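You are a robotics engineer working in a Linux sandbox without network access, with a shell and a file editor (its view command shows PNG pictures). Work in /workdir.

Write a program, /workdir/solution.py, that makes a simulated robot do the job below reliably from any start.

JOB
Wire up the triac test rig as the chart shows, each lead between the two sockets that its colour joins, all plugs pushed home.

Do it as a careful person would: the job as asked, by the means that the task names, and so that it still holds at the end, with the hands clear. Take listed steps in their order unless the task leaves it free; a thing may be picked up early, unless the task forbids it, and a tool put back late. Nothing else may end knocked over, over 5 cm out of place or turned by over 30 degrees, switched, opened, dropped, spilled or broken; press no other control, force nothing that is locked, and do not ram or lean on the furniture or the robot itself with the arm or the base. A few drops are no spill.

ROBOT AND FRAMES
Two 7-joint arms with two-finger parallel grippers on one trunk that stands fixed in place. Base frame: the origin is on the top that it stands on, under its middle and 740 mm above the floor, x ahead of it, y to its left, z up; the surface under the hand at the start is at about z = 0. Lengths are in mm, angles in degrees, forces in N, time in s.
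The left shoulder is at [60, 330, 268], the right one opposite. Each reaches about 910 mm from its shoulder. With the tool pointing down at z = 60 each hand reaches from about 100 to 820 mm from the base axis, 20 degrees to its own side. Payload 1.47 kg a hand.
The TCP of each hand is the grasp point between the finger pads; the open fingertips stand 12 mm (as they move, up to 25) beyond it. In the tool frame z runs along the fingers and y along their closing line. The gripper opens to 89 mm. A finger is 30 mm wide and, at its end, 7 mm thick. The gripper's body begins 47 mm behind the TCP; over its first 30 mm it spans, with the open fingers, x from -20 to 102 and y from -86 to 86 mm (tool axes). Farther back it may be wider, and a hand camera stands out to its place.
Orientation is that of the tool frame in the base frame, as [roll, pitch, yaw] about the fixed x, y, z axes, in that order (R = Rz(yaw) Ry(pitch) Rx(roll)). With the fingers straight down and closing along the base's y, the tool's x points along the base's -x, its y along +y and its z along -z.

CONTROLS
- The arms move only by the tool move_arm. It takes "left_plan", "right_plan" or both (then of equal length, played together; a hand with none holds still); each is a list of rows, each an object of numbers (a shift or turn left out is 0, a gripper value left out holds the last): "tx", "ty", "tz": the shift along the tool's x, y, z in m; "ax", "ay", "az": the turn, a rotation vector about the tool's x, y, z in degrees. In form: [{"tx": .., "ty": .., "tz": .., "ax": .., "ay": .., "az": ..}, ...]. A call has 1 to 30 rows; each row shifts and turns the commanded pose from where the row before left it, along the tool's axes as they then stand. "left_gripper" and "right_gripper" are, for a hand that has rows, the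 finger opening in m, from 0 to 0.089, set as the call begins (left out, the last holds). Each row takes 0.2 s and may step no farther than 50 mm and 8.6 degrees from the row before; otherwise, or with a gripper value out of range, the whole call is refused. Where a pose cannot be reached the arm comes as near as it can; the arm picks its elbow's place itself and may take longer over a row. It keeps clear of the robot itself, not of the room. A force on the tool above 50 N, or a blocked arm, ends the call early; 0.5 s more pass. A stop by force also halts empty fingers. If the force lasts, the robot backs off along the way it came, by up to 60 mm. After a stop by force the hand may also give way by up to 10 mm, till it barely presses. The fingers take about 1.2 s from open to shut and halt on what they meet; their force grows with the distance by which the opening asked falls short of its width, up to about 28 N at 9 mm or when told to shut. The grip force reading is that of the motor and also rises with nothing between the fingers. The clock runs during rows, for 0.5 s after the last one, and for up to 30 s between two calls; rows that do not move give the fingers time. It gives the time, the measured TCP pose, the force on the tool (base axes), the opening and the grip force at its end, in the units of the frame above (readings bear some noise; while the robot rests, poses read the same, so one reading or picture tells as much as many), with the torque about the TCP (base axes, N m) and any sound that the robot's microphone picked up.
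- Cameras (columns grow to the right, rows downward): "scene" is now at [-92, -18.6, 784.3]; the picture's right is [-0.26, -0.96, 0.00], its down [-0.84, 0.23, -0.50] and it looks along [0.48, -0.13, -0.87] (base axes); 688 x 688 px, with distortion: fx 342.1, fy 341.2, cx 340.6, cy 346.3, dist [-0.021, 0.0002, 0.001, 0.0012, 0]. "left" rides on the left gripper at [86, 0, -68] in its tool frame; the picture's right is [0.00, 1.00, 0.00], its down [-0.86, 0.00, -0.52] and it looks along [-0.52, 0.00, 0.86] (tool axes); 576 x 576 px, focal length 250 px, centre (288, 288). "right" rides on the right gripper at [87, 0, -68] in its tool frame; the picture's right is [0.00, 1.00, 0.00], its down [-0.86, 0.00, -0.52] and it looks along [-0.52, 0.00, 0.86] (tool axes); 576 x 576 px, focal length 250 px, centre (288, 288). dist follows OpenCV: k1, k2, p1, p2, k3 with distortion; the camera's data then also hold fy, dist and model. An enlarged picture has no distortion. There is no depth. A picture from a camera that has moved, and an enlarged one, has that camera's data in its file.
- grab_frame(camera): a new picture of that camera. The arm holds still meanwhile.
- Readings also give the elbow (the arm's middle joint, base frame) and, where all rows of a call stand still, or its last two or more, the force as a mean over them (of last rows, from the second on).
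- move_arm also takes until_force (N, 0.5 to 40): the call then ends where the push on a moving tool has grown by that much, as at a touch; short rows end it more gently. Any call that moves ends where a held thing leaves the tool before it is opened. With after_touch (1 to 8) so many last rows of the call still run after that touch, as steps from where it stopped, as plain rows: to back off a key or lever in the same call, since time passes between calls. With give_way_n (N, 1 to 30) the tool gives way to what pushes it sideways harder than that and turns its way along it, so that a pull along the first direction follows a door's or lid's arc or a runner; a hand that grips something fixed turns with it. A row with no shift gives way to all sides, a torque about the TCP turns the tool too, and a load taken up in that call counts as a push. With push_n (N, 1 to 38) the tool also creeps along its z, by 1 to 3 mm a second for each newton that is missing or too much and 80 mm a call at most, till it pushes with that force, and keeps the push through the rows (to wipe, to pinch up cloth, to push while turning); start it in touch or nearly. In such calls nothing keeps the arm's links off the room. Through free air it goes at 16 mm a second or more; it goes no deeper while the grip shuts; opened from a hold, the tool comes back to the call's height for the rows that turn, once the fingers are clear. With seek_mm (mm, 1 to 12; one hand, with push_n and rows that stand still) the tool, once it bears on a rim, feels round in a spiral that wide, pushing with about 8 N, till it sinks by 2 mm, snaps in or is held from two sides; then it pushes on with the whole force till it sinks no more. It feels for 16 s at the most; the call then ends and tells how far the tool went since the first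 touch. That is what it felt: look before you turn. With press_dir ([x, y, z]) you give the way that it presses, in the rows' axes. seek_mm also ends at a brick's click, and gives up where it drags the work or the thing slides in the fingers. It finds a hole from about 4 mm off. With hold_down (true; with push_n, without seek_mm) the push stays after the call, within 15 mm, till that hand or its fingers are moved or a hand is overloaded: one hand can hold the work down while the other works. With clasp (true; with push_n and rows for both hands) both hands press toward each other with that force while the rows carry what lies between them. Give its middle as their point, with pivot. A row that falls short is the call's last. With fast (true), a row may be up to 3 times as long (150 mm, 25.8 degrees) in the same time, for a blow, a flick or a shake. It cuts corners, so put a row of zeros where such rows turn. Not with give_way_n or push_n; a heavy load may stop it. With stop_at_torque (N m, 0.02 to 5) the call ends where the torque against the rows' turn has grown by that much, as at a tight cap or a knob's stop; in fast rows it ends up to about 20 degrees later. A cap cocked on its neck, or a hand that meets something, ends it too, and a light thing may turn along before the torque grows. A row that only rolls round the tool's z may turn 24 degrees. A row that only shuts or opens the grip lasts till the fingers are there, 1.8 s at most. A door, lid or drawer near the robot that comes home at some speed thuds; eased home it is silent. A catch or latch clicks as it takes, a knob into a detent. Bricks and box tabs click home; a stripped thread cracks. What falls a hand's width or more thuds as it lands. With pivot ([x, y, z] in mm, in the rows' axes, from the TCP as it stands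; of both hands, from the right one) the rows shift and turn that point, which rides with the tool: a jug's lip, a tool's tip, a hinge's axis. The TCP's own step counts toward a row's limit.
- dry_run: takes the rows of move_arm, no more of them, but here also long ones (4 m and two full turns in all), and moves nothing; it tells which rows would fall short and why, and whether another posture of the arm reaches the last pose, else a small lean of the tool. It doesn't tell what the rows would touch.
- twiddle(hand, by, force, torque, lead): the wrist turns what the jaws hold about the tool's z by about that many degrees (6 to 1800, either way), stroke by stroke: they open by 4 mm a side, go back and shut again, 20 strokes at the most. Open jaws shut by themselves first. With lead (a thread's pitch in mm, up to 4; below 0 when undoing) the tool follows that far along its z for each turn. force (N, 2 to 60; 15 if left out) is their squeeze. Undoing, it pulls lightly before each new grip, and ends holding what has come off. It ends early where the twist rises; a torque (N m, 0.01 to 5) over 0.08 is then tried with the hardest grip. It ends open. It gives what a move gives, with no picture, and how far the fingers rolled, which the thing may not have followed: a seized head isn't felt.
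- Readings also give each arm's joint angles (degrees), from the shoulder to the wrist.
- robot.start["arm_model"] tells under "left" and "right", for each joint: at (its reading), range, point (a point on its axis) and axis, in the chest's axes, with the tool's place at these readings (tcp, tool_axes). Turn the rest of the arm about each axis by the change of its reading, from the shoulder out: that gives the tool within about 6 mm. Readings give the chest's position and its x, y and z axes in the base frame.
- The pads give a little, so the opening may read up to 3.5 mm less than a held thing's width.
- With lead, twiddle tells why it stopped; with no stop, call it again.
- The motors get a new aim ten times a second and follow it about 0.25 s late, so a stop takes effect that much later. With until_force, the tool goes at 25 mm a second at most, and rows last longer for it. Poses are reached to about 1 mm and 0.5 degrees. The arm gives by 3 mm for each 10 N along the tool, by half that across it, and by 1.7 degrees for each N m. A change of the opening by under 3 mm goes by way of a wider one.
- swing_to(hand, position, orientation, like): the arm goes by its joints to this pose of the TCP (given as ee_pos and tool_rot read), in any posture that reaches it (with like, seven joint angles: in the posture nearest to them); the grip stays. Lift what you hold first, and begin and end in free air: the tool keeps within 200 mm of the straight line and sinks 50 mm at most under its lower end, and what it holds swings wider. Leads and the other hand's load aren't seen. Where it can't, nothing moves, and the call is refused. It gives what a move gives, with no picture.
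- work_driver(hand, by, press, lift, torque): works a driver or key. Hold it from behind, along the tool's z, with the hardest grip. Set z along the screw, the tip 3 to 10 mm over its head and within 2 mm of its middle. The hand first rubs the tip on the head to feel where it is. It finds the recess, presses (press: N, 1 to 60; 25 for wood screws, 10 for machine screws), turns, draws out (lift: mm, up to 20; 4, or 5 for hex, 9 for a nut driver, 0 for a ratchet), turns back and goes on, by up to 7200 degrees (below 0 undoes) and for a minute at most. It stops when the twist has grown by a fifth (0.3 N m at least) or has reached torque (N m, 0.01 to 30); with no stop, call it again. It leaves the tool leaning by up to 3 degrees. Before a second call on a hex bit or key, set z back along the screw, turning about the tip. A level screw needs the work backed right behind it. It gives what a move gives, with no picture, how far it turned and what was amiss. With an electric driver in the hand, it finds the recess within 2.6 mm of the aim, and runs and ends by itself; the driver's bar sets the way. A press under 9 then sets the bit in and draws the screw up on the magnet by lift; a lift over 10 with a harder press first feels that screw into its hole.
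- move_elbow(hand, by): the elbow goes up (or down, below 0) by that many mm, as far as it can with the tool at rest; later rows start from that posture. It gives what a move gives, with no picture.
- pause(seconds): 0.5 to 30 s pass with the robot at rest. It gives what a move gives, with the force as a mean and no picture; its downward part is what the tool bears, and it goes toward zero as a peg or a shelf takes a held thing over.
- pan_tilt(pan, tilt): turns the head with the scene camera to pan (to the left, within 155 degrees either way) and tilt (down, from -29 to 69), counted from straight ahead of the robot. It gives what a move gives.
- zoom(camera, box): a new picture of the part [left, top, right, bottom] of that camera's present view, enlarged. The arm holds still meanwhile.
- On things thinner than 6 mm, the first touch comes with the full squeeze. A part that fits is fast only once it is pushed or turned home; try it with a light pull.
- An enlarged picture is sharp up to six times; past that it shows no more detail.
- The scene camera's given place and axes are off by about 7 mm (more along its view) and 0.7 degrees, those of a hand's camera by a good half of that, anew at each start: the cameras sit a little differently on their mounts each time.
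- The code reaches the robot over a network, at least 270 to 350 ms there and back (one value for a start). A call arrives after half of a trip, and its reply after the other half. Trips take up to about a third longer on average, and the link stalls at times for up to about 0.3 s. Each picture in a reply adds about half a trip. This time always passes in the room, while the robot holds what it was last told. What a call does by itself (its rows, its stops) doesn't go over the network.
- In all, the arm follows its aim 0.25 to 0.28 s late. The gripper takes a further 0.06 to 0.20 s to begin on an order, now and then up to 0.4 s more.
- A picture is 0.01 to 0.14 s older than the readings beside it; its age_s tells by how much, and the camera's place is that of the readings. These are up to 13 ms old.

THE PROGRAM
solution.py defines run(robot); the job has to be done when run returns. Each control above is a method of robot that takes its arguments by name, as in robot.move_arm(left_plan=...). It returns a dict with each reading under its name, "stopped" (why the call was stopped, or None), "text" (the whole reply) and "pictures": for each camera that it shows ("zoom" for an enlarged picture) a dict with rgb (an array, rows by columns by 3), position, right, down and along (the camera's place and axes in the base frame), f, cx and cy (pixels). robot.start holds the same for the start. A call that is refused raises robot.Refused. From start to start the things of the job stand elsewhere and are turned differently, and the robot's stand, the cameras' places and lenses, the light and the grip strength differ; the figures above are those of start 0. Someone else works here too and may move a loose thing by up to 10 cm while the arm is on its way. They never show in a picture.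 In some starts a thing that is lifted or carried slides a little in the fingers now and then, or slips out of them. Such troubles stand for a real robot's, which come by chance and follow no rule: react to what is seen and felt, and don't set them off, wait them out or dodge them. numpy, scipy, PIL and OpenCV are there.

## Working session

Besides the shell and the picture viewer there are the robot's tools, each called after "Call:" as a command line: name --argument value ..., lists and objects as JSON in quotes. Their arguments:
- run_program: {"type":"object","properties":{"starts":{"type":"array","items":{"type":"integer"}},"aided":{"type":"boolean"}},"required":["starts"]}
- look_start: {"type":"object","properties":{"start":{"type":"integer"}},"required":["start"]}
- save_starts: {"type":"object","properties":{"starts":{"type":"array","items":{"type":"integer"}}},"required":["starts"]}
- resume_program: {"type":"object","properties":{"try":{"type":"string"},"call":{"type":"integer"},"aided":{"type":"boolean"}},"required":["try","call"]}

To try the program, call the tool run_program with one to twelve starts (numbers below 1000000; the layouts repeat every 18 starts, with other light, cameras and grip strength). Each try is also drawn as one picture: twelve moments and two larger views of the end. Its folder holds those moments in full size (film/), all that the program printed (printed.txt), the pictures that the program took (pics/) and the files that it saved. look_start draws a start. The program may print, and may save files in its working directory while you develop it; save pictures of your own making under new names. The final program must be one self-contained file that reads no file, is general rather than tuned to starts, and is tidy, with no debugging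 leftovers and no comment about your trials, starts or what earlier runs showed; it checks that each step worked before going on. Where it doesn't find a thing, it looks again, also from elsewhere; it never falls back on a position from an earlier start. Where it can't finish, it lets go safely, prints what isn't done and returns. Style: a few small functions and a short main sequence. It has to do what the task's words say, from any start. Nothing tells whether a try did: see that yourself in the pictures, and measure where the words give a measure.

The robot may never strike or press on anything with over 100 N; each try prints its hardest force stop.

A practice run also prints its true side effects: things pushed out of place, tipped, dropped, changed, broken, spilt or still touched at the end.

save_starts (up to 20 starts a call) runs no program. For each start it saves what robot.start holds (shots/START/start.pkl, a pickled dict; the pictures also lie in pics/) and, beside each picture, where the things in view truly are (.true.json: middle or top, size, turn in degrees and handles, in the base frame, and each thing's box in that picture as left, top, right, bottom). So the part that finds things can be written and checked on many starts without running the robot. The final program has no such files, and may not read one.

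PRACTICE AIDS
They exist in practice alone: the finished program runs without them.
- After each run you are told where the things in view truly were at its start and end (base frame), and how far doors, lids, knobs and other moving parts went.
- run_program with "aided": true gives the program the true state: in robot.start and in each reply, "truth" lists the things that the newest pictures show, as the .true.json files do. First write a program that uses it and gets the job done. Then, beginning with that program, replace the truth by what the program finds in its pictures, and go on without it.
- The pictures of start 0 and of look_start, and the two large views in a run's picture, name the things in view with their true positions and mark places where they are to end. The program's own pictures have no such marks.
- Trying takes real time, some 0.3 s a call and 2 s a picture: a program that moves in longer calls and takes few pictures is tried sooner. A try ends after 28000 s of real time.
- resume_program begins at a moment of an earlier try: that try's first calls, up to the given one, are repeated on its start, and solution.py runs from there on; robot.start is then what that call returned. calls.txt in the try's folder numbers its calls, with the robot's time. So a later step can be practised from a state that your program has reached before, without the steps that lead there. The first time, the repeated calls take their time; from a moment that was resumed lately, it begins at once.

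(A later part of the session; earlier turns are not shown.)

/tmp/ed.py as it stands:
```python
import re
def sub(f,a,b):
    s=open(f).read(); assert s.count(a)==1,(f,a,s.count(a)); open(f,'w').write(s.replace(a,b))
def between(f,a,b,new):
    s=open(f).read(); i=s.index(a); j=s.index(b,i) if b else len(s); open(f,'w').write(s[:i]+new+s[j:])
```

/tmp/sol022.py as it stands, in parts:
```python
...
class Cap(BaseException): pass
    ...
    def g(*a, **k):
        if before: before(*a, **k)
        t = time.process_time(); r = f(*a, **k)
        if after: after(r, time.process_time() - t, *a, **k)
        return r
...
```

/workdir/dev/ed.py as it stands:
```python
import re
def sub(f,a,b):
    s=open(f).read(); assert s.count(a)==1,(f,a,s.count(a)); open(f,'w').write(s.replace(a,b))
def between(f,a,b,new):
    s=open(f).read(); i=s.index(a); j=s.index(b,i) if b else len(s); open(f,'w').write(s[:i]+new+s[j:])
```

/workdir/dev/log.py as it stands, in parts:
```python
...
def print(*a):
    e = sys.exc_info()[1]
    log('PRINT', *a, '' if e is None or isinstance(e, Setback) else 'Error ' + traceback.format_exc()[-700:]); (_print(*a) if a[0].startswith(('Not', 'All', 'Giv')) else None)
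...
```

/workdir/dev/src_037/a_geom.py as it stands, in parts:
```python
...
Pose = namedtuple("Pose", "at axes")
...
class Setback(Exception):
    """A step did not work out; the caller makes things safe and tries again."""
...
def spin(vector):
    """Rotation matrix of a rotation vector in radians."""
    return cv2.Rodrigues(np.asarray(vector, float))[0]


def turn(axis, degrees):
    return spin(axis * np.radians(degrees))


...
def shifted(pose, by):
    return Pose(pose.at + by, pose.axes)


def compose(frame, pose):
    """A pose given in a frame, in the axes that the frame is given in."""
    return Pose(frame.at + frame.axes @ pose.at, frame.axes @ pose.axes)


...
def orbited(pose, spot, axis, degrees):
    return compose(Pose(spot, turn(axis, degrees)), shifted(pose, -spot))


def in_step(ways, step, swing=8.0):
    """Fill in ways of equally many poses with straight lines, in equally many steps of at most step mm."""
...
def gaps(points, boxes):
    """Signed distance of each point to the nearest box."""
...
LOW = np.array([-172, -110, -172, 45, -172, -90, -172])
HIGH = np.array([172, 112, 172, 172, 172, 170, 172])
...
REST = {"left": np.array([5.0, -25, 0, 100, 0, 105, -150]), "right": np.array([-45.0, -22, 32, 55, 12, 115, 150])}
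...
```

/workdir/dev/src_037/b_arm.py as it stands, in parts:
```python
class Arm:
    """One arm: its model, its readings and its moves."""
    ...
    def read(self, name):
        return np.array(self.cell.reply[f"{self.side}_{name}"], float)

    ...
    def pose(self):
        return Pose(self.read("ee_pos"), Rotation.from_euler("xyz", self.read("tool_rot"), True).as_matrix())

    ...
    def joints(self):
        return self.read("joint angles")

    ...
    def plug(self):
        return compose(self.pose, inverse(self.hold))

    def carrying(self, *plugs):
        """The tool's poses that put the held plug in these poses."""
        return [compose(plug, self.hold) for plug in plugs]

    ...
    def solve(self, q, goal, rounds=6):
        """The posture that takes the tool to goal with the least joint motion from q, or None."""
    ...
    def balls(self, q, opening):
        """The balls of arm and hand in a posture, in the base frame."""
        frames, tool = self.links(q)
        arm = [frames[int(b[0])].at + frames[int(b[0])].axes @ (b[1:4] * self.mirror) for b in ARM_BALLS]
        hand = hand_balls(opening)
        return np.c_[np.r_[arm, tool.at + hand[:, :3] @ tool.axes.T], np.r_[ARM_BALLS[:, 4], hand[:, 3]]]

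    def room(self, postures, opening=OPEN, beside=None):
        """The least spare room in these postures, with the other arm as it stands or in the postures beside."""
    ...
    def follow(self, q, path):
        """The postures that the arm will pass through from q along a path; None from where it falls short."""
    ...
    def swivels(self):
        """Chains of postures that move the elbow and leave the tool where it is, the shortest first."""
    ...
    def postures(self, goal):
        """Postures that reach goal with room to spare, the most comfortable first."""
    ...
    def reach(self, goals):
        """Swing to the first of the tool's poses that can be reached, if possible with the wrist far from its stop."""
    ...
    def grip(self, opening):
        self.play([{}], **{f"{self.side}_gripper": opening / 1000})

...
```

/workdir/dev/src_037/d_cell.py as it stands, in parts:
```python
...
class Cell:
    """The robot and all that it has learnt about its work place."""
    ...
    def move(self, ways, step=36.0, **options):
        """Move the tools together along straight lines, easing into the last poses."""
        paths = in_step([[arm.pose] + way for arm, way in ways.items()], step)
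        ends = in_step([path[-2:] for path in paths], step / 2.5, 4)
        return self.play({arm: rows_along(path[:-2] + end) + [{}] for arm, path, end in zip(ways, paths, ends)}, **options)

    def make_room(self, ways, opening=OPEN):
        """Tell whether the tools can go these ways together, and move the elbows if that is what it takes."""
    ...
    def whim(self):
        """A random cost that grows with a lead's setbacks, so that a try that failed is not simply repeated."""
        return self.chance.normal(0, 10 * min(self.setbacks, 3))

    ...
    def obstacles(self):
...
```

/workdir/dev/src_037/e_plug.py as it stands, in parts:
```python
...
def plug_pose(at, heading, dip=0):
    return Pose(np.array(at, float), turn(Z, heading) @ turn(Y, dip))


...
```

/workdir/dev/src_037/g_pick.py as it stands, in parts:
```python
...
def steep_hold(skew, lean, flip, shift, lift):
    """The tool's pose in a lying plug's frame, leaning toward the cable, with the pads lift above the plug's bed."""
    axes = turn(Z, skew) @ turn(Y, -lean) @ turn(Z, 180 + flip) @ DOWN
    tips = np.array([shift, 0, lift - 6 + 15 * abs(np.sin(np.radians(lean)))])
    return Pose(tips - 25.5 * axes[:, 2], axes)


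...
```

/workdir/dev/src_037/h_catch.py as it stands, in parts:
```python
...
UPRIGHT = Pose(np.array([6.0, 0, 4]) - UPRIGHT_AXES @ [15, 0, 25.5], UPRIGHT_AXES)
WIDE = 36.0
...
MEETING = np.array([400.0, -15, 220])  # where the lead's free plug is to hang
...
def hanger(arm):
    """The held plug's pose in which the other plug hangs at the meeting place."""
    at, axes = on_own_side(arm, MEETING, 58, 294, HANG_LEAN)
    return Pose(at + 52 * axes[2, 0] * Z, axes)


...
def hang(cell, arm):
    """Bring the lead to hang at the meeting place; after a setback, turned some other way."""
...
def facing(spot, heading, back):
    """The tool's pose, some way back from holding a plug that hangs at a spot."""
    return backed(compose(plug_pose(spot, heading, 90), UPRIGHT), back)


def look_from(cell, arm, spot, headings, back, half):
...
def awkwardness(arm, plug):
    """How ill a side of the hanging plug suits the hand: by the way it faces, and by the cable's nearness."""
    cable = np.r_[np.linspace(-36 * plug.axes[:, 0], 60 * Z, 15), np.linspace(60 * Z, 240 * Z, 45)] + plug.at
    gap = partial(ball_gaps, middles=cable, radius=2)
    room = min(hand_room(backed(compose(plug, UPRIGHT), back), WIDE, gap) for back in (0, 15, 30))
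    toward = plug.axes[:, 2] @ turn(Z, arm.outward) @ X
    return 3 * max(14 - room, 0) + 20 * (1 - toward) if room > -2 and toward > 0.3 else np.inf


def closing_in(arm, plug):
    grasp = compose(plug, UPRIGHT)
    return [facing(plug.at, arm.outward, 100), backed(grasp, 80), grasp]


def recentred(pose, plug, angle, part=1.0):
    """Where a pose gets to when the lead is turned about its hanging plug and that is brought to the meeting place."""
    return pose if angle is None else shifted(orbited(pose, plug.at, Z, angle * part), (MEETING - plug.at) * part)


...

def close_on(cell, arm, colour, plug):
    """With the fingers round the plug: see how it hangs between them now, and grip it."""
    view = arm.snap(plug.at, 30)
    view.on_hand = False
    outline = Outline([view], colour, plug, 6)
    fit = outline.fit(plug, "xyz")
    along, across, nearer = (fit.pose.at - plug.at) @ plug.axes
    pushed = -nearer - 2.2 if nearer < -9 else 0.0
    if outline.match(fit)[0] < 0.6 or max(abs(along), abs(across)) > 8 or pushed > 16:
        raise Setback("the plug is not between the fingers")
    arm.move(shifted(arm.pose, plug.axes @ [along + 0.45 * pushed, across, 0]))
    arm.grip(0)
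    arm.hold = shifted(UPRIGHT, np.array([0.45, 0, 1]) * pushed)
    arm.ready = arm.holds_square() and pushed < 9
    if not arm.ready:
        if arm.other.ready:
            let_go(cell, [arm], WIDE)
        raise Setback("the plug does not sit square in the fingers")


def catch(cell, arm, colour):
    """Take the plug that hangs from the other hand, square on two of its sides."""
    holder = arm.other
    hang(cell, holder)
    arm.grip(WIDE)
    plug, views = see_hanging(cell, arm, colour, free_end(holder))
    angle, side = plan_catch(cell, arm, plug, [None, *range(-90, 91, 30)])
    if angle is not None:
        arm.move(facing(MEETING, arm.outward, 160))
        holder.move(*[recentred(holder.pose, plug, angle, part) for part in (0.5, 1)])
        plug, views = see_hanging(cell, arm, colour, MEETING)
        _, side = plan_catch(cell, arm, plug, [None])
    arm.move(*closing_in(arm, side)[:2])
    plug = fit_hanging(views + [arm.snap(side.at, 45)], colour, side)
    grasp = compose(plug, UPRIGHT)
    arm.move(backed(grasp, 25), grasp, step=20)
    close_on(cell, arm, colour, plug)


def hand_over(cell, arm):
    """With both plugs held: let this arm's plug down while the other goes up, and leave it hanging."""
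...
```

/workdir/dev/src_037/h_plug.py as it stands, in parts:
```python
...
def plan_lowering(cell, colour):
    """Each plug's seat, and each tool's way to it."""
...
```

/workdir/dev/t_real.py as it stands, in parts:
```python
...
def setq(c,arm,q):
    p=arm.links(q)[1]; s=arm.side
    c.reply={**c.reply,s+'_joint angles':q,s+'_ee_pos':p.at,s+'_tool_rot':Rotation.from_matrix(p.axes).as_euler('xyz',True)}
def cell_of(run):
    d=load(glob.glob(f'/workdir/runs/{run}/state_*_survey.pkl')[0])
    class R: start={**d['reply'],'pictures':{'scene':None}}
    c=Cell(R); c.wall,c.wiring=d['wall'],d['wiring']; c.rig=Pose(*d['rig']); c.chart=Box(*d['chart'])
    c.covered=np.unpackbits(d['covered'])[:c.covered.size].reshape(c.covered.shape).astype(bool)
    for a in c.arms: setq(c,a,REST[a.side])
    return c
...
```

```bash
cd /workdir; cat > dev/t_c3.py <<'E'
exec(open('/workdir/dev/t_real.py').read().split("if __name__")[0])
def call(c,name,**k):
    c.reply={**c.reply,'stopped':None,'text':''}
    if name=='swing_to': setq(c,getattr(c,k['hand']),np.array(k['like']))
    if name=='move_arm':
        for a in c.arms:
            for row in k.get(a.side+'_plan',[]):
                if not row: continue
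                r=list(row.values()); g=compose(a.pose,Pose(np.array(r[:3])*1000,spin(np.radians(r[3:])))); q=a.solve(a.joints,g,12)
                if q is None or (q<LOW-3).any() or (q>HIGH+3).any(): raise Setback('short')
                setq(c,a,q)
            if a.side+'_gripper' in k: g=k[a.side+'_gripper']*1000; c.reply[a.side+'_opening']=max(g,12); c.reply[a.side+'_gripper_force']=28*(g==0)
    return c.reply
Cell.call=call; Arm.snap=lambda *a: None
def hanging(at,out,tilt,az,roll):
    p=plug_pose(at,out+az,90-tilt); return Pose(p.at,p.axes@turn(X,roll))
def stage(c,arm,hold,angle=0):
    for a in c.arms: setq(c,a,REST[a.side]); a.hold=None
    h=arm.other; h.hold=hold; setq(c,h,h.postures(h.carrying(orbited(hanger(h),MEETING,Z,angle))[0])[0])
    arm.reach([facing(MEETING,arm.outward,160)]); look_from(c,arm,MEETING,(32,22,14),150,115); look_from(c,arm,MEETING,(-32,-22,-14),90,50)
def why(arm,way):
    path,=in_step([[arm.pose]+way],25); out=[]
    for chain in arm.swivels():
        P=arm.follow(chain[-1],path[1:]); r='ok'
        for i,q in enumerate(P):
            if q is None: r='none@%d/%d%s'%(i,len(P),P[i-1].round().astype(int).tolist() if i else ''); break
            bad=np.flatnonzero((q<LOW)|(q>HIGH))
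            if len(bad): r='j%d=%.0f'%(bad[0]+1,q[bad[0]]); break
            if arm.room([q],WIDE)<=0:
                b=arm.balls(q,WIDE); ob=arm.cell.obstacles(); g=np.array([gaps(b[:,:3],[o])-b[:,3] for o in ob]); k=np.unravel_index(g.argmin(),g.shape); r='room ob%d ball%d %.0f'%(*k,g.min()); break
        out.append(r)
    return out
if __name__=='__main__':
  for run,at,tilt,az,roll in (('026_start85',[395,-9,225],30,115,64),('035_start3',[396,-12,219],53,97,58),('035_start3',[400,-15,220],53,150,90),('035_start3',[400,-15,220],53,180,90),('035_start3',[400,-15,220],53,-140,90)):
    c=cell_of(run); arm=c.right; stage(c,arm,UPRIGHT); p=hanging(at,285,tilt,az,roll); print(run,c.wall,tilt,az,arm.joints.round())
    for r in range(0,360,90):
        s=Pose(p.at,p.axes@turn(X,r)); t=s.axes[:,2]@turn(Z,285)@X
        if t>0: print('  roll',r,'toward %.2f'%t,'awk %.0f'%awkwardness(arm,s),'toolz',compose(s,UPRIGHT).axes[:,2].round(2).tolist(),why(arm,closing_in(arm,s)),'postures',[q.round().astype(int).tolist() for q in arm.postures(compose(s,UPRIGHT))[:1]])
E
python dev/t_c3.py
```

```text
026_start85 -492.0 30 115 [-16. -40.  33. 141.  59.  66.  99.]
  roll 0 toward 0.65 awk inf toolz [-0.22, 0.52, -0.82] ['ok', 'ok', 'ok', 'ok'] postures [[10, -7, 17, 126, 41, 64, 22]]
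  roll 90 toward 0.73 awk 5 toolz [0.5, 0.76, -0.42] ['room ob1 ball7 67', 'room ob1 ball7 6', 'j4=172', 'j4=173'] postures []
035_start3 -488.0 53 97 [-16. -40.  33. 141.  59.  66.  99.]
  roll 0 toward 0.80 awk inf toolz [0.22, 0.64, -0.74] ['ok', 'room ob1 ball7 4', 'ok', 'ok'] postures [[20, -23, 18, 150, 66, 31, 7]]
  roll 90 toward 0.59 awk 13 toolz [0.76, 0.65, -0.07] ['j4=173', 'room ob1 ball7 5', 'room ob1 ball0 92', 'room ob3 ball10 64'] postures [[-69, -48, 114, 167, 7, -89, -162]]
035_start3 -488.0 53 150 [-16. -40.  33. 141.  59.  66.  99.]
  roll 0 toward 0.50 awk inf toolz [-0.42, 0.77, -0.48] ['ok', 'ok', 'room ob1 ball7 -3', 'room ob1 ball7 1'] postures [[2, 6, 12, 124, 58, 81, -16]]
  roll 90 toward 0.52 awk 10 toolz [0.26, 0.97, 0.0] ['ok', 'ok', 'ok', 'ok'] postures [[37, -7, -23, 158, 116, 75, 23]]
035_start3 -488.0 53 180 [-16. -40.  33. 141.  59.  66.  99.]
  roll 0 toward 0.00 awk inf toolz [-0.75, 0.46, -0.48] ['ok', 'ok', 'room ob1 ball7 2', 'ok'] postures [[10, 26, 10, 95, 41, 102, -21]]
  roll 90 toward 0.60 awk 8 toolz [-0.26, 0.97, 0.0] ['room ob1 ball7 -3', 'ok', 'room ob1 ball7 -0', 'room ob1 ball7 -28'] postures []
  roll 180 toward 0.00 awk inf toolz [0.42, 0.77, -0.48] ['ok', 'ok', 'ok', 'room ob3 ball6 60'] postures []
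035_start3 -488.0 53 -140 [-16. -40.  33. 141.  59.  66.  99.]
  roll 90 toward 0.46 awk 11 toolz [-0.82, 0.57, 0.0] ['room ob1 ball7 -1', 'room ob8 ball16 -8', 'room ob1 ball7 -1', 'room ob8 ball16 -8'] postures []
  roll 180 toward 0.64 awk inf toolz [-0.18, 0.86, -0.48] ['ok', 'ok', 'ok', 'ok'] postures [[-38, -5, 52, 135, 73, 72, 118]]
```

```bash
cd /workdir; cat > /tmp/e4.py <<'E'
exec(open('/tmp/ed.py').read())
f='src/h_catch.py'
between(f,'def recentred','def close_on','''def circling(pose, spot, angle, goal):
    """The way of a pose that is turned about the upright through a spot while that spot is brought to goal."""
    return [shifted(orbited(pose, spot, Z, angle * part), (goal - spot) * part) for part in (0.25, 0.5, 0.75, 1)]


def plan_catch(cell, arm, plug, angles):
    """By which of the angles the other hand has to turn the lead (None: leave it), and the side to take then."""
    holder, choices = arm.other, []
    for angle, roll in product(angles, range(0, 360, 90)):
        turning = partial(circling, spot=plug.at, angle=angle or 0, goal=plug.at if angle is None else MEETING)
        side = turning(Pose(plug.at, plug.axes @ turn(X, roll)))[-1]
        effort = 0 if angle is None else 20 + abs(angle) / 12 + cell.whim() / 3
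        choices.append((awkwardness(arm, side) + effort, angle, side, turning(holder.pose)))
    for cost, angle, side, way in sorted(choices, key=first_item):
        waiting, *closing = closing_in(arm, side)
        if cost < np.inf and cell.make_room({arm: [waiting] * 4 + closing, holder: way + way[-1:] * 2}, WIDE):
            return angle, side
    raise Setback("the plug hangs turned out of the hand's reach")


''')
sub(f,'[None, *range(-90, 91, 30)]','[None, *range(-320, 321, 20)]')
sub(f,'holder.move(*[recentred(holder.pose, plug, angle, part) for part in (0.5, 1)])','holder.move(*circling(holder.pose, plug.at, angle, MEETING))')
sub(f,'''    close_on(cell, arm, colour, plug)

''','''    close_on(cell, arm, colour, plug)
    if angle and cell.make_room(way_back := {holder: circling(holder.pose, plug.at, -angle, plug.at - 25 * Z)}):
        cell.move(way_back)

''')
sub(f,'room > -2 and','room > -5 and')
E
python /tmp/e4.py; cat > dev/t_c4.py <<'E'
exec(open('/workdir/dev/t_c3.py').read().split("if __name__==")[0])
rng=np.random.default_rng(int(sys.argv[1])); N=int(sys.argv[2])
cells=[cell_of(r) for r in ('026_start85','035_start3','036_start123','036_start108','031_start91','031_start106')]
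bad=0
for n in range(N):
    c=cells[n%6]; arm=c.arms[rng.integers(2)]; h=arm.other; first=rng.random()<.4; c.plugged={}
    lean,flip=rng.choice([0,25,45]),rng.choice([0,180]); hold=steep_hold(rng.choice([0,20,-35]),lean,flip,0,2) if first else UPRIGHT
    tilt,az,roll=rng.choice([25,32,40,53]),rng.uniform(-180,180),rng.uniform(0,90)
    try:
        for a in c.arms: setq(c,a,REST[a.side]); a.hold=None
        h.hold=hold; setq(c,h,h.postures(h.carrying(hanger(h))[0])[0]); c.setbacks=1; hang(c,h); c.setbacks=0
        def looks(): arm.reach([facing(MEETING,arm.outward,160)]); look_from(c,arm,MEETING,(32,22,14),150,115); look_from(c,arm,p.at,(-32,-22,-14),90,50)
        p=hanging(MEETING+rng.normal(0,12,3),arm.outward,tilt,az,roll); looks(); t0=time.time(); step='plan'; angle=None
        angle,side=plan_catch(c,arm,p,[None,*range(-320,321,20)]); dt=time.time()-t0
        if angle is not None:
            step='turn'; arm.move(facing(MEETING,arm.outward,160)); h.move(*circling(h.pose,p.at,angle,MEETING)); p=circling(p,p.at,angle,MEETING)[-1]; p=Pose(p.at+rng.normal(0,3,3),spin(rng.normal(0,.03,3))@p.axes); step='look2'; looks()
            step='plan2'; _,side=plan_catch(c,arm,p,[None])
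        arm.move(*closing_in(arm,side)); arm.hold=UPRIGHT; arm.grip(0); step='back'; back=None
        if angle:
            back=c.make_room(wb:={h:circling(h.pose,p.at,-angle,p.at-25*Z)})
            if back: c.move(wb)
        step='next'
        hand_over(c,h) if first else plan_lowering(c,rng.choice(['red','green','purple']))
        r='ok %.1fs awk %.0f back %s'%(dt,awkwardness(arm,side),back)
    except (Setback,IndexError) as e: r='FAIL %s %s %.1fs'%(step,e,time.time()-t0); bad+=1
    print(arm.side,'first l%d f%d'%(lean,flip) if first else 'second','tilt',tilt,'az %.0f roll %.0f'%(az,roll),'angle',angle,r,flush=True)
print('bad',bad,'of',N)
E
(timeout 150 python dev/t_c4.py 1 36 > /tmp/r1.txt 2>&1 &) ; timeout 150 python dev/t_c4.py 2 36 > /tmp/r2.txt 2>&1; sleep 2; cat /tmp/r1.txt /tmp/r2.txt | sort | grep -v "None ok"; cat /tmp/r?.txt | grep -c "None ok"
```

```text
bad 10 of 36
left first l0 f0 tilt 25 az -126 roll 4 angle None FAIL next the hands find no way to change places 3.8s
left first l25 f0 tilt 32 az 116 roll 41 angle None FAIL next list index out of range 0.9s
left first l25 f0 tilt 32 az 54 roll 86 angle 20 ok 4.1s awk 40 back True
left first l25 f0 tilt 40 az -16 roll 81 angle -60 ok 3.4s awk 35 back True
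left first l25 f0 tilt 53 az -130 roll 89 angle -20 ok 0.4s awk 10 back True
left first l25 f180 tilt 32 az -153 roll 87 angle None FAIL next list index out of range 0.4s
left first l45 f0 tilt 40 az -178 roll 13 angle None FAIL next list index out of range 0.5s
left first l45 f180 tilt 53 az -149 roll 23 angle None FAIL next list index out of range 2.7s
left second tilt 25 az -41 roll 2 angle -120 ok 0.8s awk 3 back True
left second tilt 32 az 61 roll 62 angle -120 ok 6.0s awk 28 back True
left second tilt 40 az -5 roll 86 angle -120 ok 2.6s awk 47 back True
left second tilt 40 az 125 roll 11 angle 60 ok 0.2s awk 5 back True
left second tilt 40 az 15 roll 25 angle None FAIL plan the plug hangs turned out of the hand's reach 6.6s
left second tilt 40 az 40 roll 3 angle -120 ok 5.0s awk 47 back True
left second tilt 53 az -39 roll 17 angle None FAIL plan the plug hangs turned out of the hand's reach 5.8s
left second tilt 53 az 81 roll 10 angle 40 ok 4.6s awk 47 back True
right first l0 f0 tilt 32 az -0 roll 38 angle None FAIL plan the plug hangs turned out of the hand's reach 5.5s
right first l0 f0 tilt 32 az 36 roll 66 angle 100 ok 0.4s awk 3 back True
right first l0 f180 tilt 32 az -16 roll 25 angle 120 ok 2.7s awk 19 back True
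right first l25 f0 tilt 32 az 100 roll 75 angle 40 ok 0.4s awk 4 back True
right first l25 f180 tilt 53 az 118 roll 80 angle 20 ok 0.9s awk 9 back True
right first l45 f0 tilt 25 az 75 roll 31 angle 40 FAIL next list index out of range 0.7s
right first l45 f180 tilt 40 az -61 roll 71 angle -40 ok 2.3s awk 28 back True
right first l45 f180 tilt 40 az -97 roll 6 angle None FAIL next list index out of range 1.5s
right second tilt 25 az -37 roll 1 angle -40 ok 3.7s awk 28 back True
right second tilt 25 az 42 roll 46 angle 60 ok 0.6s awk 7 back True
right second tilt 32 az -111 roll 43 angle -20 ok 0.6s awk 9 back True
right second tilt 32 az 41 roll 26 angle None FAIL next the hands find no way to the sockets 1.5s
right second tilt 32 az 84 roll 5 angle 80 ok 0.3s awk 4 back True
right second tilt 40 az 110 roll 74 angle 40 ok 0.3s awk 5 back True
right second tilt 40 az 46 roll 62 angle 80 ok 0.3s awk 7 back True
right second tilt 53 az -10 roll 62 angle None FAIL plan the plug hangs turned out of the hand's reach 7.5s
right second tilt 53 az -109 roll 90 angle -60 ok 0.4s awk 8 back True
right second tilt 53 az -6 roll 59 angle None FAIL plan the plug hangs turned out of the hand's reach 5.8s
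right second tilt 53 az 68 roll 45 angle 60 ok 0.6s awk 18 back True
34
```

```bash
cd /workdir; tail -5 /tmp/r1.txt /tmp/r2.txt | cut -c1-200; cat > dev/t_c5.py <<'E'
exec(open('/workdir/dev/t_c3.py').read().split("if __name__==")[0])
c=cell_of('035_start3')
for arm in c.arms:
  for name,hold in (('up',UPRIGHT),('l0f0',steep_hold(0,0,0,0,2)),('l25f180',steep_hold(0,25,180,0,2))):
    stage(c,arm,hold); h=arm.other; setq(c,arm,REST[arm.side]); print(h.side,name,h.joints.round(),h.pose.at.round())
    for sgn in (1,-1):
        for a in range(30,331,30):
            w=why(h,circling(h.pose,MEETING,sgn*a,MEETING))
            if 'ok' not in w: print('   ',sgn*a,w); break
E
python dev/t_c5.py; sed -i "s/r='FAIL %s %s %.1fs'%(step,e,/import traceback; r='FAIL %s %s %.1fs'%(step,e if isinstance(e,Setback) else traceback.format_exc()[-500:],/" dev/t_c4.py; timeout 40 python dev/t_c4.py 2 14 | grep -B12 -m1 IndexErr
```

```text
right up [ 18.  -2.  12.  76.  10. 103. 108.] [414. -67. 492.]
    60 ['j4=38', 'j4=38', 'j4=38', 'j4=37', 'j4=37', 'j4=36', 'j4=45', 'j4=36', 'j4=44']
    -90 ['j7=181', 'j7=173', 'j7=177', 'j7=177', 'j7=172', 'j7=176', 'room ob1 ball7 5', 'j7=174', 'room ob1 ball7 1']
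right l0f0 [ 18.   2.  12.  65.  10. 110. 109.] [416. -75. 526.]
    30 ['j4=37', 'j4=37', 'j4=36', 'j4=36', 'j4=35', 'j4=35', 'j4=34', 'j4=35', 'j4=44']
    -90 ['j7=173', 'j7=175', 'j7=177', 'j7=173', 'j7=181', 'j7=177', 'j7=176', 'room ob1 ball7 7', 'room ob1 ball7 6']
right l25f180 [ 17.  -0.  13.  70.  10. 107. -72.] [416. -77. 511.]
    60 ['j4=38', 'j4=38', 'j4=38', 'j4=37', 'j4=38', 'j4=36', 'j4=37', 'j4=35', 'j4=35']
    -180 ['j4=44', 'j4=45', 'j4=44', 'j4=33', 'j4=42', 'room ob1 ball7 5', 'j4=40', 'room ob1 ball7 8', 'room ob1 ball7 4']
left up [ 26.   2.   8.  72.   9. 103. 112.] [414.  37. 492.]
    90 ['j7=178', 'j7=173', 'j7=172', 'j7=173', 'j7=175', 'j7=177', 'j7=179', 'j7=175', 'j7=174']
    -60 ['j4=35', 'j4=35', 'j4=45', 'j4=34', 'j4=44', 'j4=44', 'j4=43', 'j4=44', 'j4=43']
left l0f0 [ 26.   6.   8.  60.   9. 111. 113.] [416.  45. 526.]
    90 ['j7=179', 'j7=172', 'j7=175', 'j7=175', 'j7=177', 'j7=179', 'j7=179', 'j7=177', 'j7=175']
    -30 ['j4=37', 'j4=36', 'j4=37', 'j4=35', 'j4=36', 'j4=34', 'j4=36', 'j4=44', 'j4=35']
left l25f180 [ 25.   3.   9.  66.   9. 107. -69.] [416.  47. 511.]
    150 ['j4=35', 'j4=34', 'j4=36', 'j4=34', 'j4=37', 'j4=44', 'j4=37', 'j4=37', 'none@1/20[113, 5, -86, 70, 15, 106, -65]']
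    -30 ['j4=39', 'j4=39', 'j4=38', 'j4=38', 'j4=37', 'j4=38', 'j4=36', 'j4=37', 'j4=36']
left second tilt 53 az -39 roll 17 angle None FAIL plan the plug hangs turned out of the hand's reach 6.4s
right second tilt 53 az -10 roll 62 angle None FAIL plan the plug hangs turned out of the hand's reach 8.5s
right second tilt 32 az 52 roll 37 angle None ok 0.2s awk 25 back None
left second tilt 40 az 119 roll 45 angle None ok 0.2s awk 12 back None
left first l25 f0 tilt 40 az -16 roll 81 angle -60 ok 2.1s awk 35 back True
right first l25 f0 tilt 53 az -144 roll 41 angle None ok 0.2s awk 16 back None
right second tilt 25 az 42 roll 46 angle 60 ok 0.3s awk 7 back True
left first l0 f180 tilt 40 az -159 roll 88 angle None ok 0.1s awk 6 back None
left first l45 f0 tilt 40 az -178 roll 13 angle None FAIL next Traceback (most recent call last):
  File "/workdir/dev/t_c4.py", line 11, in <module>
    h.hold=hold; setq(c,h,h.postures(h.carrying(hanger(h))[0])[0]); c.setbacks=1; hang(c,h); c.setbacks=0
                          ~~~~~~~~~~~~~~~~~~~~~~~~~~~~~~~~~~~~^^^
IndexError: list index out of rangetail: option used in invalid context -- 5
Traceback (most recent call last):
  File "/workdir/dev/t_c4.py", line 26, in <module>
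    print(arm.side,'first l%d f%d'%(lean,flip) if first else 'second','tilt',tilt,'az %.0f roll %.0f'%(az,roll),'angle',angle,r,flush=True)
    ~~~~~^^^^^^^^^^^^^^^^^^^^^^^^^^^^^^^^^^^^^^^^^^^^^^^^^^^^^^^^^^^^^^^^^^^^^^^^^^^^^^^^^^^^^^^^^^^^^^^^^^^^^^^^^^^^^^^^^^^^^^^^^^^^^^^^^^
BrokenPipeError: [Errno 32] Broken pipe
Exception ignored on flushing sys.stdout:
BrokenPipeError: [Errno 32] Broken pipe
```

```bash
cd /workdir; ls; ls dev src; cmp solution.py dev/final_037.py && echo same; wc -l src/*.py; cat src/h_catch.py
```

```text
dev
pics
runs
shots
solution.py
src
start0
dev:
ab.py
base.py
build.sh
e1.py
e2.py
e3.py
e4.py
e5.py
e6.py
e7.py
ed.py
final_037.py
h.py
inj.py
kin.py
layouts.pkl
layouts.py
lib.py
log.py
mkres.py
mont.py
p.py
pushes.py
q.py
res.py
src_018
src_022
src_026
src_031
src_035
src_037
src_old1
src_turn
sum.sh
survey.py
t_balls.py
t_bur.py
t_c3.py
t_c4.py
t_c5.py
t_cal.py
t_cal2.py
t_catch.py
t_catch2.py
t_chart.py
t_chk.py
t_close.py
t_close2.py
t_close3.py
t_col.py
t_floor.py
t_g.py
t_g2.py
t_grid.py
t_h2.py
t_hang.py
t_ins.py
t_ins2.py
t_k2.py
t_kin.py
t_kink.py
t_lay.py
t_like.py
t_mid.py
t_mv.py
t_plan0.py
t_plan1.py
t_plug.py
t_plug2.py
t_real.py
t_rec.py
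t_rest.py
t_rest2.py
t_side.py
t_trk.py
t_wall.py
t_z.py
tr.py
v.py
vis.py
x1.py
x2.py
x3.py
x4.py
z.py

src:
a_geom.py
b_arm.py
c_view.py
d_cell.py
e_plug.py
f_look.py
g_pick.py
h_catch.py
h_plug.py
i_main.py
same
  161 src/a_geom.py
  218 src/b_arm.py
  111 src/c_view.py
  221 src/d_cell.py
  114 src/e_plug.py
  102 src/f_look.py
  148 src/g_pick.py
  189 src/h_catch.py
  232 src/h_plug.py
  110 src/i_main.py
 1606 total


# ---------------------------------------------------------------- passing the lead from hand to hand

# A plug that lies on the table cannot be held so that it can be plugged in; one that hangs from the other hand can.
UPRIGHT_AXES = turn(Y, -53) @ turn(Z, 180) @ DOWN
UPRIGHT = Pose(np.array([6.0, 0, 4]) - UPRIGHT_AXES @ [15, 0, 25.5], UPRIGHT_AXES)
WIDE = 36.0
HANG_LEAN = 10.0
MEETING = np.array([400.0, -15, 220])  # where the lead's free plug is to hang


def dip_of(arm, lean):
    """How steeply the held plug points down when the tool leans back from it by an angle."""
    return np.degrees(np.arcsin(arm.hold.axes[0, 2])) + lean


def on_own_side(arm, spot, out, up, lean):
    """The held plug's pose, out from a spot toward the arm's side and up, pointing that way; the tool leans out."""
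    return plug_pose(spot + turn(Z, arm.outward) @ [out, 0, up], arm.outward, dip_of(arm, lean))


def hanger(arm):
    """The held plug's pose in which the other plug hangs at the meeting place."""
    at, axes = on_own_side(arm, MEETING, 58, 294, HANG_LEAN)
    return Pose(at + 52 * axes[2, 0] * Z, axes)


def free_end(arm):
    """Where the other plug of the lead hangs."""
    at, axes = arm.plug
    return at - 58 * unit(axes[:, 0] * [1, 1, 0]) - (294 + 52 * axes[2, 0]) * Z


def hang(cell, arm):
    """Bring the lead to hang at the meeting place; after a setback, turned some other way."""
    if (np.abs(free_end(arm) - MEETING) < [60, 60, 12]).all() and not cell.setbacks:
        return
    arm.other.rest()
    if arm.height < CLEAR:
        hoist(cell, arm)
    angles = sorted((0, 30, -30, 60, -60), key=lambda angle: abs(angle) / 10 + cell.whim())
    arm.reach(arm.carrying(*[orbited(hanger(arm), MEETING, Z, angle) for angle in angles]))


def facing(spot, heading, back):
    """The tool's pose, some way back from holding a plug that hangs at a spot."""
    return backed(compose(plug_pose(spot, heading, 90), UPRIGHT), back)


def look_from(cell, arm, spot, headings, back, half):
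    for heading in headings:
        goal = facing(spot, arm.outward + heading, back)
        if cell.make_room({arm: [goal]}, WIDE):
            arm.move(goal)
            return arm.snap(spot, half)
    raise Setback("the hand cannot get round the hanging plug")


def fit_hanging(views, colour, plug, rolls=(0,)):
    """The pose of the hanging plug that fits the views near a first guess."""
    outline = Outline(views, colour, plug, 5)
    fits = [outline.fit(Pose(plug.at, plug.axes @ turn(X, roll)), "xyzrdh") for roll in rolls]
    fit = min(fits, key=lambda fit: fit.cost)
    shares = outline.match(fit)
    if shares[-1] < 0.55 or sorted(shares)[1] < 0.68:
        raise Setback("the plug is not seen to hang still")
    return fit.pose


def see_hanging(cell, arm, colour, spot):
    """The pose of the plug that hangs near a spot, and the three views that tell it."""
    arm.reach([facing(spot, arm.outward, 160)])
    views = [arm.snap(spot, 115), look_from(cell, arm, spot, (32, 22, 14), 150, 115)]
    hints = plug_spots(views[0], colour, plug_pose(spot, arm.outward, 90), 100, 72, 0.45)[:6]
    plugs = [rough_plug(views, colour, hint, range(-90, 90, 3), "xyzdh") for hint in hints]
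    merits = [(min(Outline(views, colour, plug).match(Fit(plug, 0, 0))) - length(plug.at - spot) / 400, plug)
              for plug in plugs if (np.abs(plug.at - spot) < [110, 110, 75]).all()]
    merit, plug = max(merits, key=first_item, default=(0, None))
    if merit < 0.25:
        raise Setback("no plug is seen hanging")
    views.append(look_from(cell, arm, plug.at, (-32, -22, -14), 90, 50))
    for _ in range(2):
        plug = Outline(views, colour, plug).fit(plug, "xyzdh", 1.0).pose
    return fit_hanging(views, colour, plug, (0, 30, -30)), views


def awkwardness(arm, plug):
    """How ill a side of the hanging plug suits the hand: by the way it faces, and by the cable's nearness."""
    cable = np.r_[np.linspace(-36 * plug.axes[:, 0], 60 * Z, 15), np.linspace(60 * Z, 240 * Z, 45)] + plug.at
    gap = partial(ball_gaps, middles=cable, radius=2)
    room = min(hand_room(backed(compose(plug, UPRIGHT), back), WIDE, gap) for back in (0, 15, 30))
    toward = plug.axes[:, 2] @ turn(Z, arm.outward) @ X
    return 3 * max(14 - room, 0) + 20 * (1 - toward) if room > -5 and toward > 0.3 else np.inf


def closing_in(arm, plug):
    grasp = compose(plug, UPRIGHT)
    return [facing(plug.at, arm.outward, 100), backed(grasp, 80), grasp]


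def circling(pose, spot, angle, goal):
    """The way of a pose that is turned about the upright through a spot while that spot is brought to goal."""
    return [shifted(orbited(pose, spot, Z, angle * part), (goal - spot) * part) for part in (0.25, 0.5, 0.75, 1)]


def plan_catch(cell, arm, plug, angles):
    """By which of the angles the other hand has to turn the lead (None: leave it), and the side to take then."""
    holder, choices = arm.other, []
    for angle, roll in product(angles, range(0, 360, 90)):
        turning = partial(circling, spot=plug.at, angle=angle or 0, goal=plug.at if angle is None else MEETING)
        side = turning(Pose(plug.at, plug.axes @ turn(X, roll)))[-1]
        effort = 0 if angle is None else 20 + abs(angle) / 12 + cell.whim() / 3
        choices.append((awkwardness(arm, side) + effort, angle, side, turning(holder.pose)))
    for cost, angle, side, way in sorted(choices, key=first_item):
        waiting, *closing = closing_in(arm, side)
        if cost < np.inf and cell.make_room({arm: [waiting] * 4 + closing, holder: way + way[-1:] * 2}, WIDE):
            return angle, side
    raise Setback("the plug hangs turned out of the hand's reach")


def close_on(cell, arm, colour, plug):
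    """With the fingers round the plug: see how it hangs between them now, and grip it."""
    view = arm.snap(plug.at, 30)
    view.on_hand = False
    outline = Outline([view], colour, plug, 6)
    fit = outline.fit(plug, "xyz")
    along, across, nearer = (fit.pose.at - plug.at) @ plug.axes
    pushed = -nearer - 2.2 if nearer < -9 else 0.0
    if outline.match(fit)[0] < 0.6 or max(abs(along), abs(across)) > 8 or pushed > 16:
        raise Setback("the plug is not between the fingers")
    arm.move(shifted(arm.pose, plug.axes @ [along + 0.45 * pushed, across, 0]))
    arm.grip(0)
    arm.hold = shifted(UPRIGHT, np.array([0.45, 0, 1]) * pushed)
    arm.ready = arm.holds_square() and pushed < 9
    if not arm.ready:
        if arm.other.ready:
            let_go(cell, [arm], WIDE)
        raise Setback("the plug does not sit square in the fingers")


def catch(cell, arm, colour):
    """Take the plug that hangs from the other hand, square on two of its sides."""
    holder = arm.other
    hang(cell, holder)
    arm.grip(WIDE)
    plug, views = see_hanging(cell, arm, colour, free_end(holder))
    angle, side = plan_catch(cell, arm, plug, [None, *range(-320, 321, 20)])
    if angle is not None:
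        arm.move(facing(MEETING, arm.outward, 160))
        holder.move(*circling(holder.pose, plug.at, angle, MEETING))
        plug, views = see_hanging(cell, arm, colour, MEETING)
        _, side = plan_catch(cell, arm, plug, [None])
    arm.move(*closing_in(arm, side)[:2])
    plug = fit_hanging(views + [arm.snap(side.at, 45)], colour, side)
    grasp = compose(plug, UPRIGHT)
    arm.move(backed(grasp, 25), grasp, step=20)
    close_on(cell, arm, colour, plug)
    if angle and cell.make_room(way_back := {holder: circling(holder.pose, plug.at, -angle, plug.at - 25 * Z)}):
        cell.move(way_back)


def hand_over(cell, arm):
    """With both plugs held: let this arm's plug down while the other goes up, and leave it hanging."""
    other = arm.other
    for out, angle, lean in product((0, 25), (0, 35, -35), (30, 16, 45)):
        level = max(np.cos(np.radians(dip_of(arm, lean))), 0)
        stops = (130, 150), (10 + 70 * level, 25 + 45 * level + out)
        down = [on_own_side(arm, MEETING, aside + out, up, lean) for aside, up in stops]
        ways = {arm: arm.carrying(*[orbited(plug, plug.at, Z, angle) for plug in down]),
                other: other.carrying(on_own_side(other, MEETING, 70, 130, 15), hanger(other))}
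        if cell.make_room(ways):
            cell.move(ways, step=25)
            let_go(cell, [arm], WIDE)
            return arm.move(backed(arm.pose, 90), step=20)
    let_go(cell, [min(cell.arms, key=lambda hand: hand.height)], WIDE)
    raise Setback("the hands find no way to change places")


def lay_down(cell, arm):
    """Lay the lead that the arm holds on the barest strip of table to the left of the rig."""
    hang(cell, arm)
    lanes = [np.array([330, cell.rig.at[1] + aside, 0]) for aside in (190, 220, 250, 280)]
    lanes.sort(key=lambda lane: cell.covered[(np.abs(FLOOR - lane) < [150, 35, 9]).all(-1)].sum())
    for lane, lean in product(lanes, (6, 25)):
        way = arm.carrying(*[on_own_side(arm, lane + x * X, 0, z, lean) for x, z in ((70, 500), (70, 300), (-80, 45))])
        if cell.make_room({arm: way}):
            return arm.move(*way, until_force=8)
    raise Setback("the hand finds no way down to the table")
```

```bash
cd /workdir; diff dev/src_037/h_catch.py src/h_catch.py; cat dev/t_c4.py; cat dev/t_c5.py; cat dev/build.sh
```

```text
94c94
<     return 3 * max(14 - room, 0) + 20 * (1 - toward) if room > -2 and toward > 0.3 else np.inf
---
>     return 3 * max(14 - room, 0) + 20 * (1 - toward) if room > -5 and toward > 0.3 else np.inf
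102,104c102,104
< def recentred(pose, plug, angle, part=1.0):
<     """Where a pose gets to when the lead is turned about its hanging plug and that is brought to the meeting place."""
<     return pose if angle is None else shifted(orbited(pose, plug.at, Z, angle * part), (MEETING - plug.at) * part)
---
> def circling(pose, spot, angle, goal):
>     """The way of a pose that is turned about the upright through a spot while that spot is brought to goal."""
>     return [shifted(orbited(pose, spot, Z, angle * part), (goal - spot) * part) for part in (0.25, 0.5, 0.75, 1)]
111,115c111,117
<         side = recentred(Pose(plug.at, plug.axes @ turn(X, roll)), plug, angle)
<         choices.append((awkwardness(arm, side) + (0 if angle is None else 20 + abs(angle) / 10), angle, side))
<     for cost, angle, side in sorted(choices, key=first_item):
<         turning = [recentred(holder.pose, plug, angle, part) for part in (0.5, 1, 1)]
<         if cost < np.inf and cell.make_room({holder: turning, arm: closing_in(arm, side)}, WIDE):
---
>         turning = partial(circling, spot=plug.at, angle=angle or 0, goal=plug.at if angle is None else MEETING)
>         side = turning(Pose(plug.at, plug.axes @ turn(X, roll)))[-1]
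>         effort = 0 if angle is None else 20 + abs(angle) / 12 + cell.whim() / 3
>         choices.append((awkwardness(arm, side) + effort, angle, side, turning(holder.pose)))
>     for cost, angle, side, way in sorted(choices, key=first_item):
>         waiting, *closing = closing_in(arm, side)
>         if cost < np.inf and cell.make_room({arm: [waiting] * 4 + closing, holder: way + way[-1:] * 2}, WIDE):
146c148
<     angle, side = plan_catch(cell, arm, plug, [None, *range(-90, 91, 30)])
---
>     angle, side = plan_catch(cell, arm, plug, [None, *range(-320, 321, 20)])
149c151
<         holder.move(*[recentred(holder.pose, plug, angle, part) for part in (0.5, 1)])
---
>         holder.move(*circling(holder.pose, plug.at, angle, MEETING))
156a159,160
>     if angle and cell.make_room(way_back := {holder: circling(holder.pose, plug.at, -angle, plug.at - 25 * Z)}):
>         cell.move(way_back)
exec(open('/workdir/dev/t_c3.py').read().split("if __name__==")[0])
rng=np.random.default_rng(int(sys.argv[1])); N=int(sys.argv[2])
cells=[cell_of(r) for r in ('026_start85','035_start3','036_start123','036_start108','031_start91','031_start106')]
bad=0
for n in range(N):
    c=cells[n%6]; arm=c.arms[rng.integers(2)]; h=arm.other; first=rng.random()<.4; c.plugged={}
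    lean,flip=rng.choice([0,25,45]),rng.choice([0,180]); hold=steep_hold(rng.choice([0,20,-35]),lean,flip,0,2) if first else UPRIGHT
    tilt,az,roll=rng.choice([25,32,40,53]),rng.uniform(-180,180),rng.uniform(0,90)
    try:
        for a in c.arms: setq(c,a,REST[a.side]); a.hold=None
        h.hold=hold; setq(c,h,h.postures(h.carrying(hanger(h))[0])[0]); c.setbacks=1; hang(c,h); c.setbacks=0
        def looks(): arm.reach([facing(MEETING,arm.outward,160)]); look_from(c,arm,MEETING,(32,22,14),150,115); look_from(c,arm,p.at,(-32,-22,-14),90,50)
        p=hanging(MEETING+rng.normal(0,12,3),arm.outward,tilt,az,roll); looks(); t0=time.time(); step='plan'; angle=None
        angle,side=plan_catch(c,arm,p,[None,*range(-320,321,20)]); dt=time.time()-t0
        if angle is not None:
            step='turn'; arm.move(facing(MEETING,arm.outward,160)); h.move(*circling(h.pose,p.at,angle,MEETING)); p=circling(p,p.at,angle,MEETING)[-1]; p=Pose(p.at+rng.normal(0,3,3),spin(rng.normal(0,.03,3))@p.axes); step='look2'; looks()
            step='plan2'; _,side=plan_catch(c,arm,p,[None])
        arm.move(*closing_in(arm,side)); arm.hold=UPRIGHT; arm.grip(0); step='back'; back=None
        if angle:
            back=c.make_room(wb:={h:circling(h.pose,p.at,-angle,p.at-25*Z)})
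            if back: c.move(wb)
        step='next'
        hand_over(c,h) if first else plan_lowering(c,rng.choice(['red','green','purple']))
        r='ok %.1fs awk %.0f back %s'%(dt,awkwardness(arm,side),back)
    except (Setback,IndexError) as e: import traceback; r='FAIL %s %s %.1fs'%(step,e if isinstance(e,Setback) else traceback.format_exc()[-500:],time.time()-t0); bad+=1
    print(arm.side,'first l%d f%d'%(lean,flip) if first else 'second','tilt',tilt,'az %.0f roll %.0f'%(az,roll),'angle',angle,r,flush=True)
print('bad',bad,'of',N)
exec(open('/workdir/dev/t_c3.py').read().split("if __name__==")[0])
c=cell_of('035_start3')
for arm in c.arms:
  for name,hold in (('up',UPRIGHT),('l0f0',steep_hold(0,0,0,0,2)),('l25f180',steep_hold(0,25,180,0,2))):
    stage(c,arm,hold); h=arm.other; setq(c,arm,REST[arm.side]); print(h.side,name,h.joints.round(),h.pose.at.round())
    for sgn in (1,-1):
        for a in range(30,331,30):
            w=why(h,circling(h.pose,MEETING,sgn*a,MEETING))
            if 'ok' not in w: print('   ',sgn*a,w); break
#!/bin/bash
# build.sh [extra dev files]
cd /workdir && cat src/*.py "$@" > solution.py && python -c "import ast;ast.parse(open('solution.py').read())" && wc -l solution.py
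```

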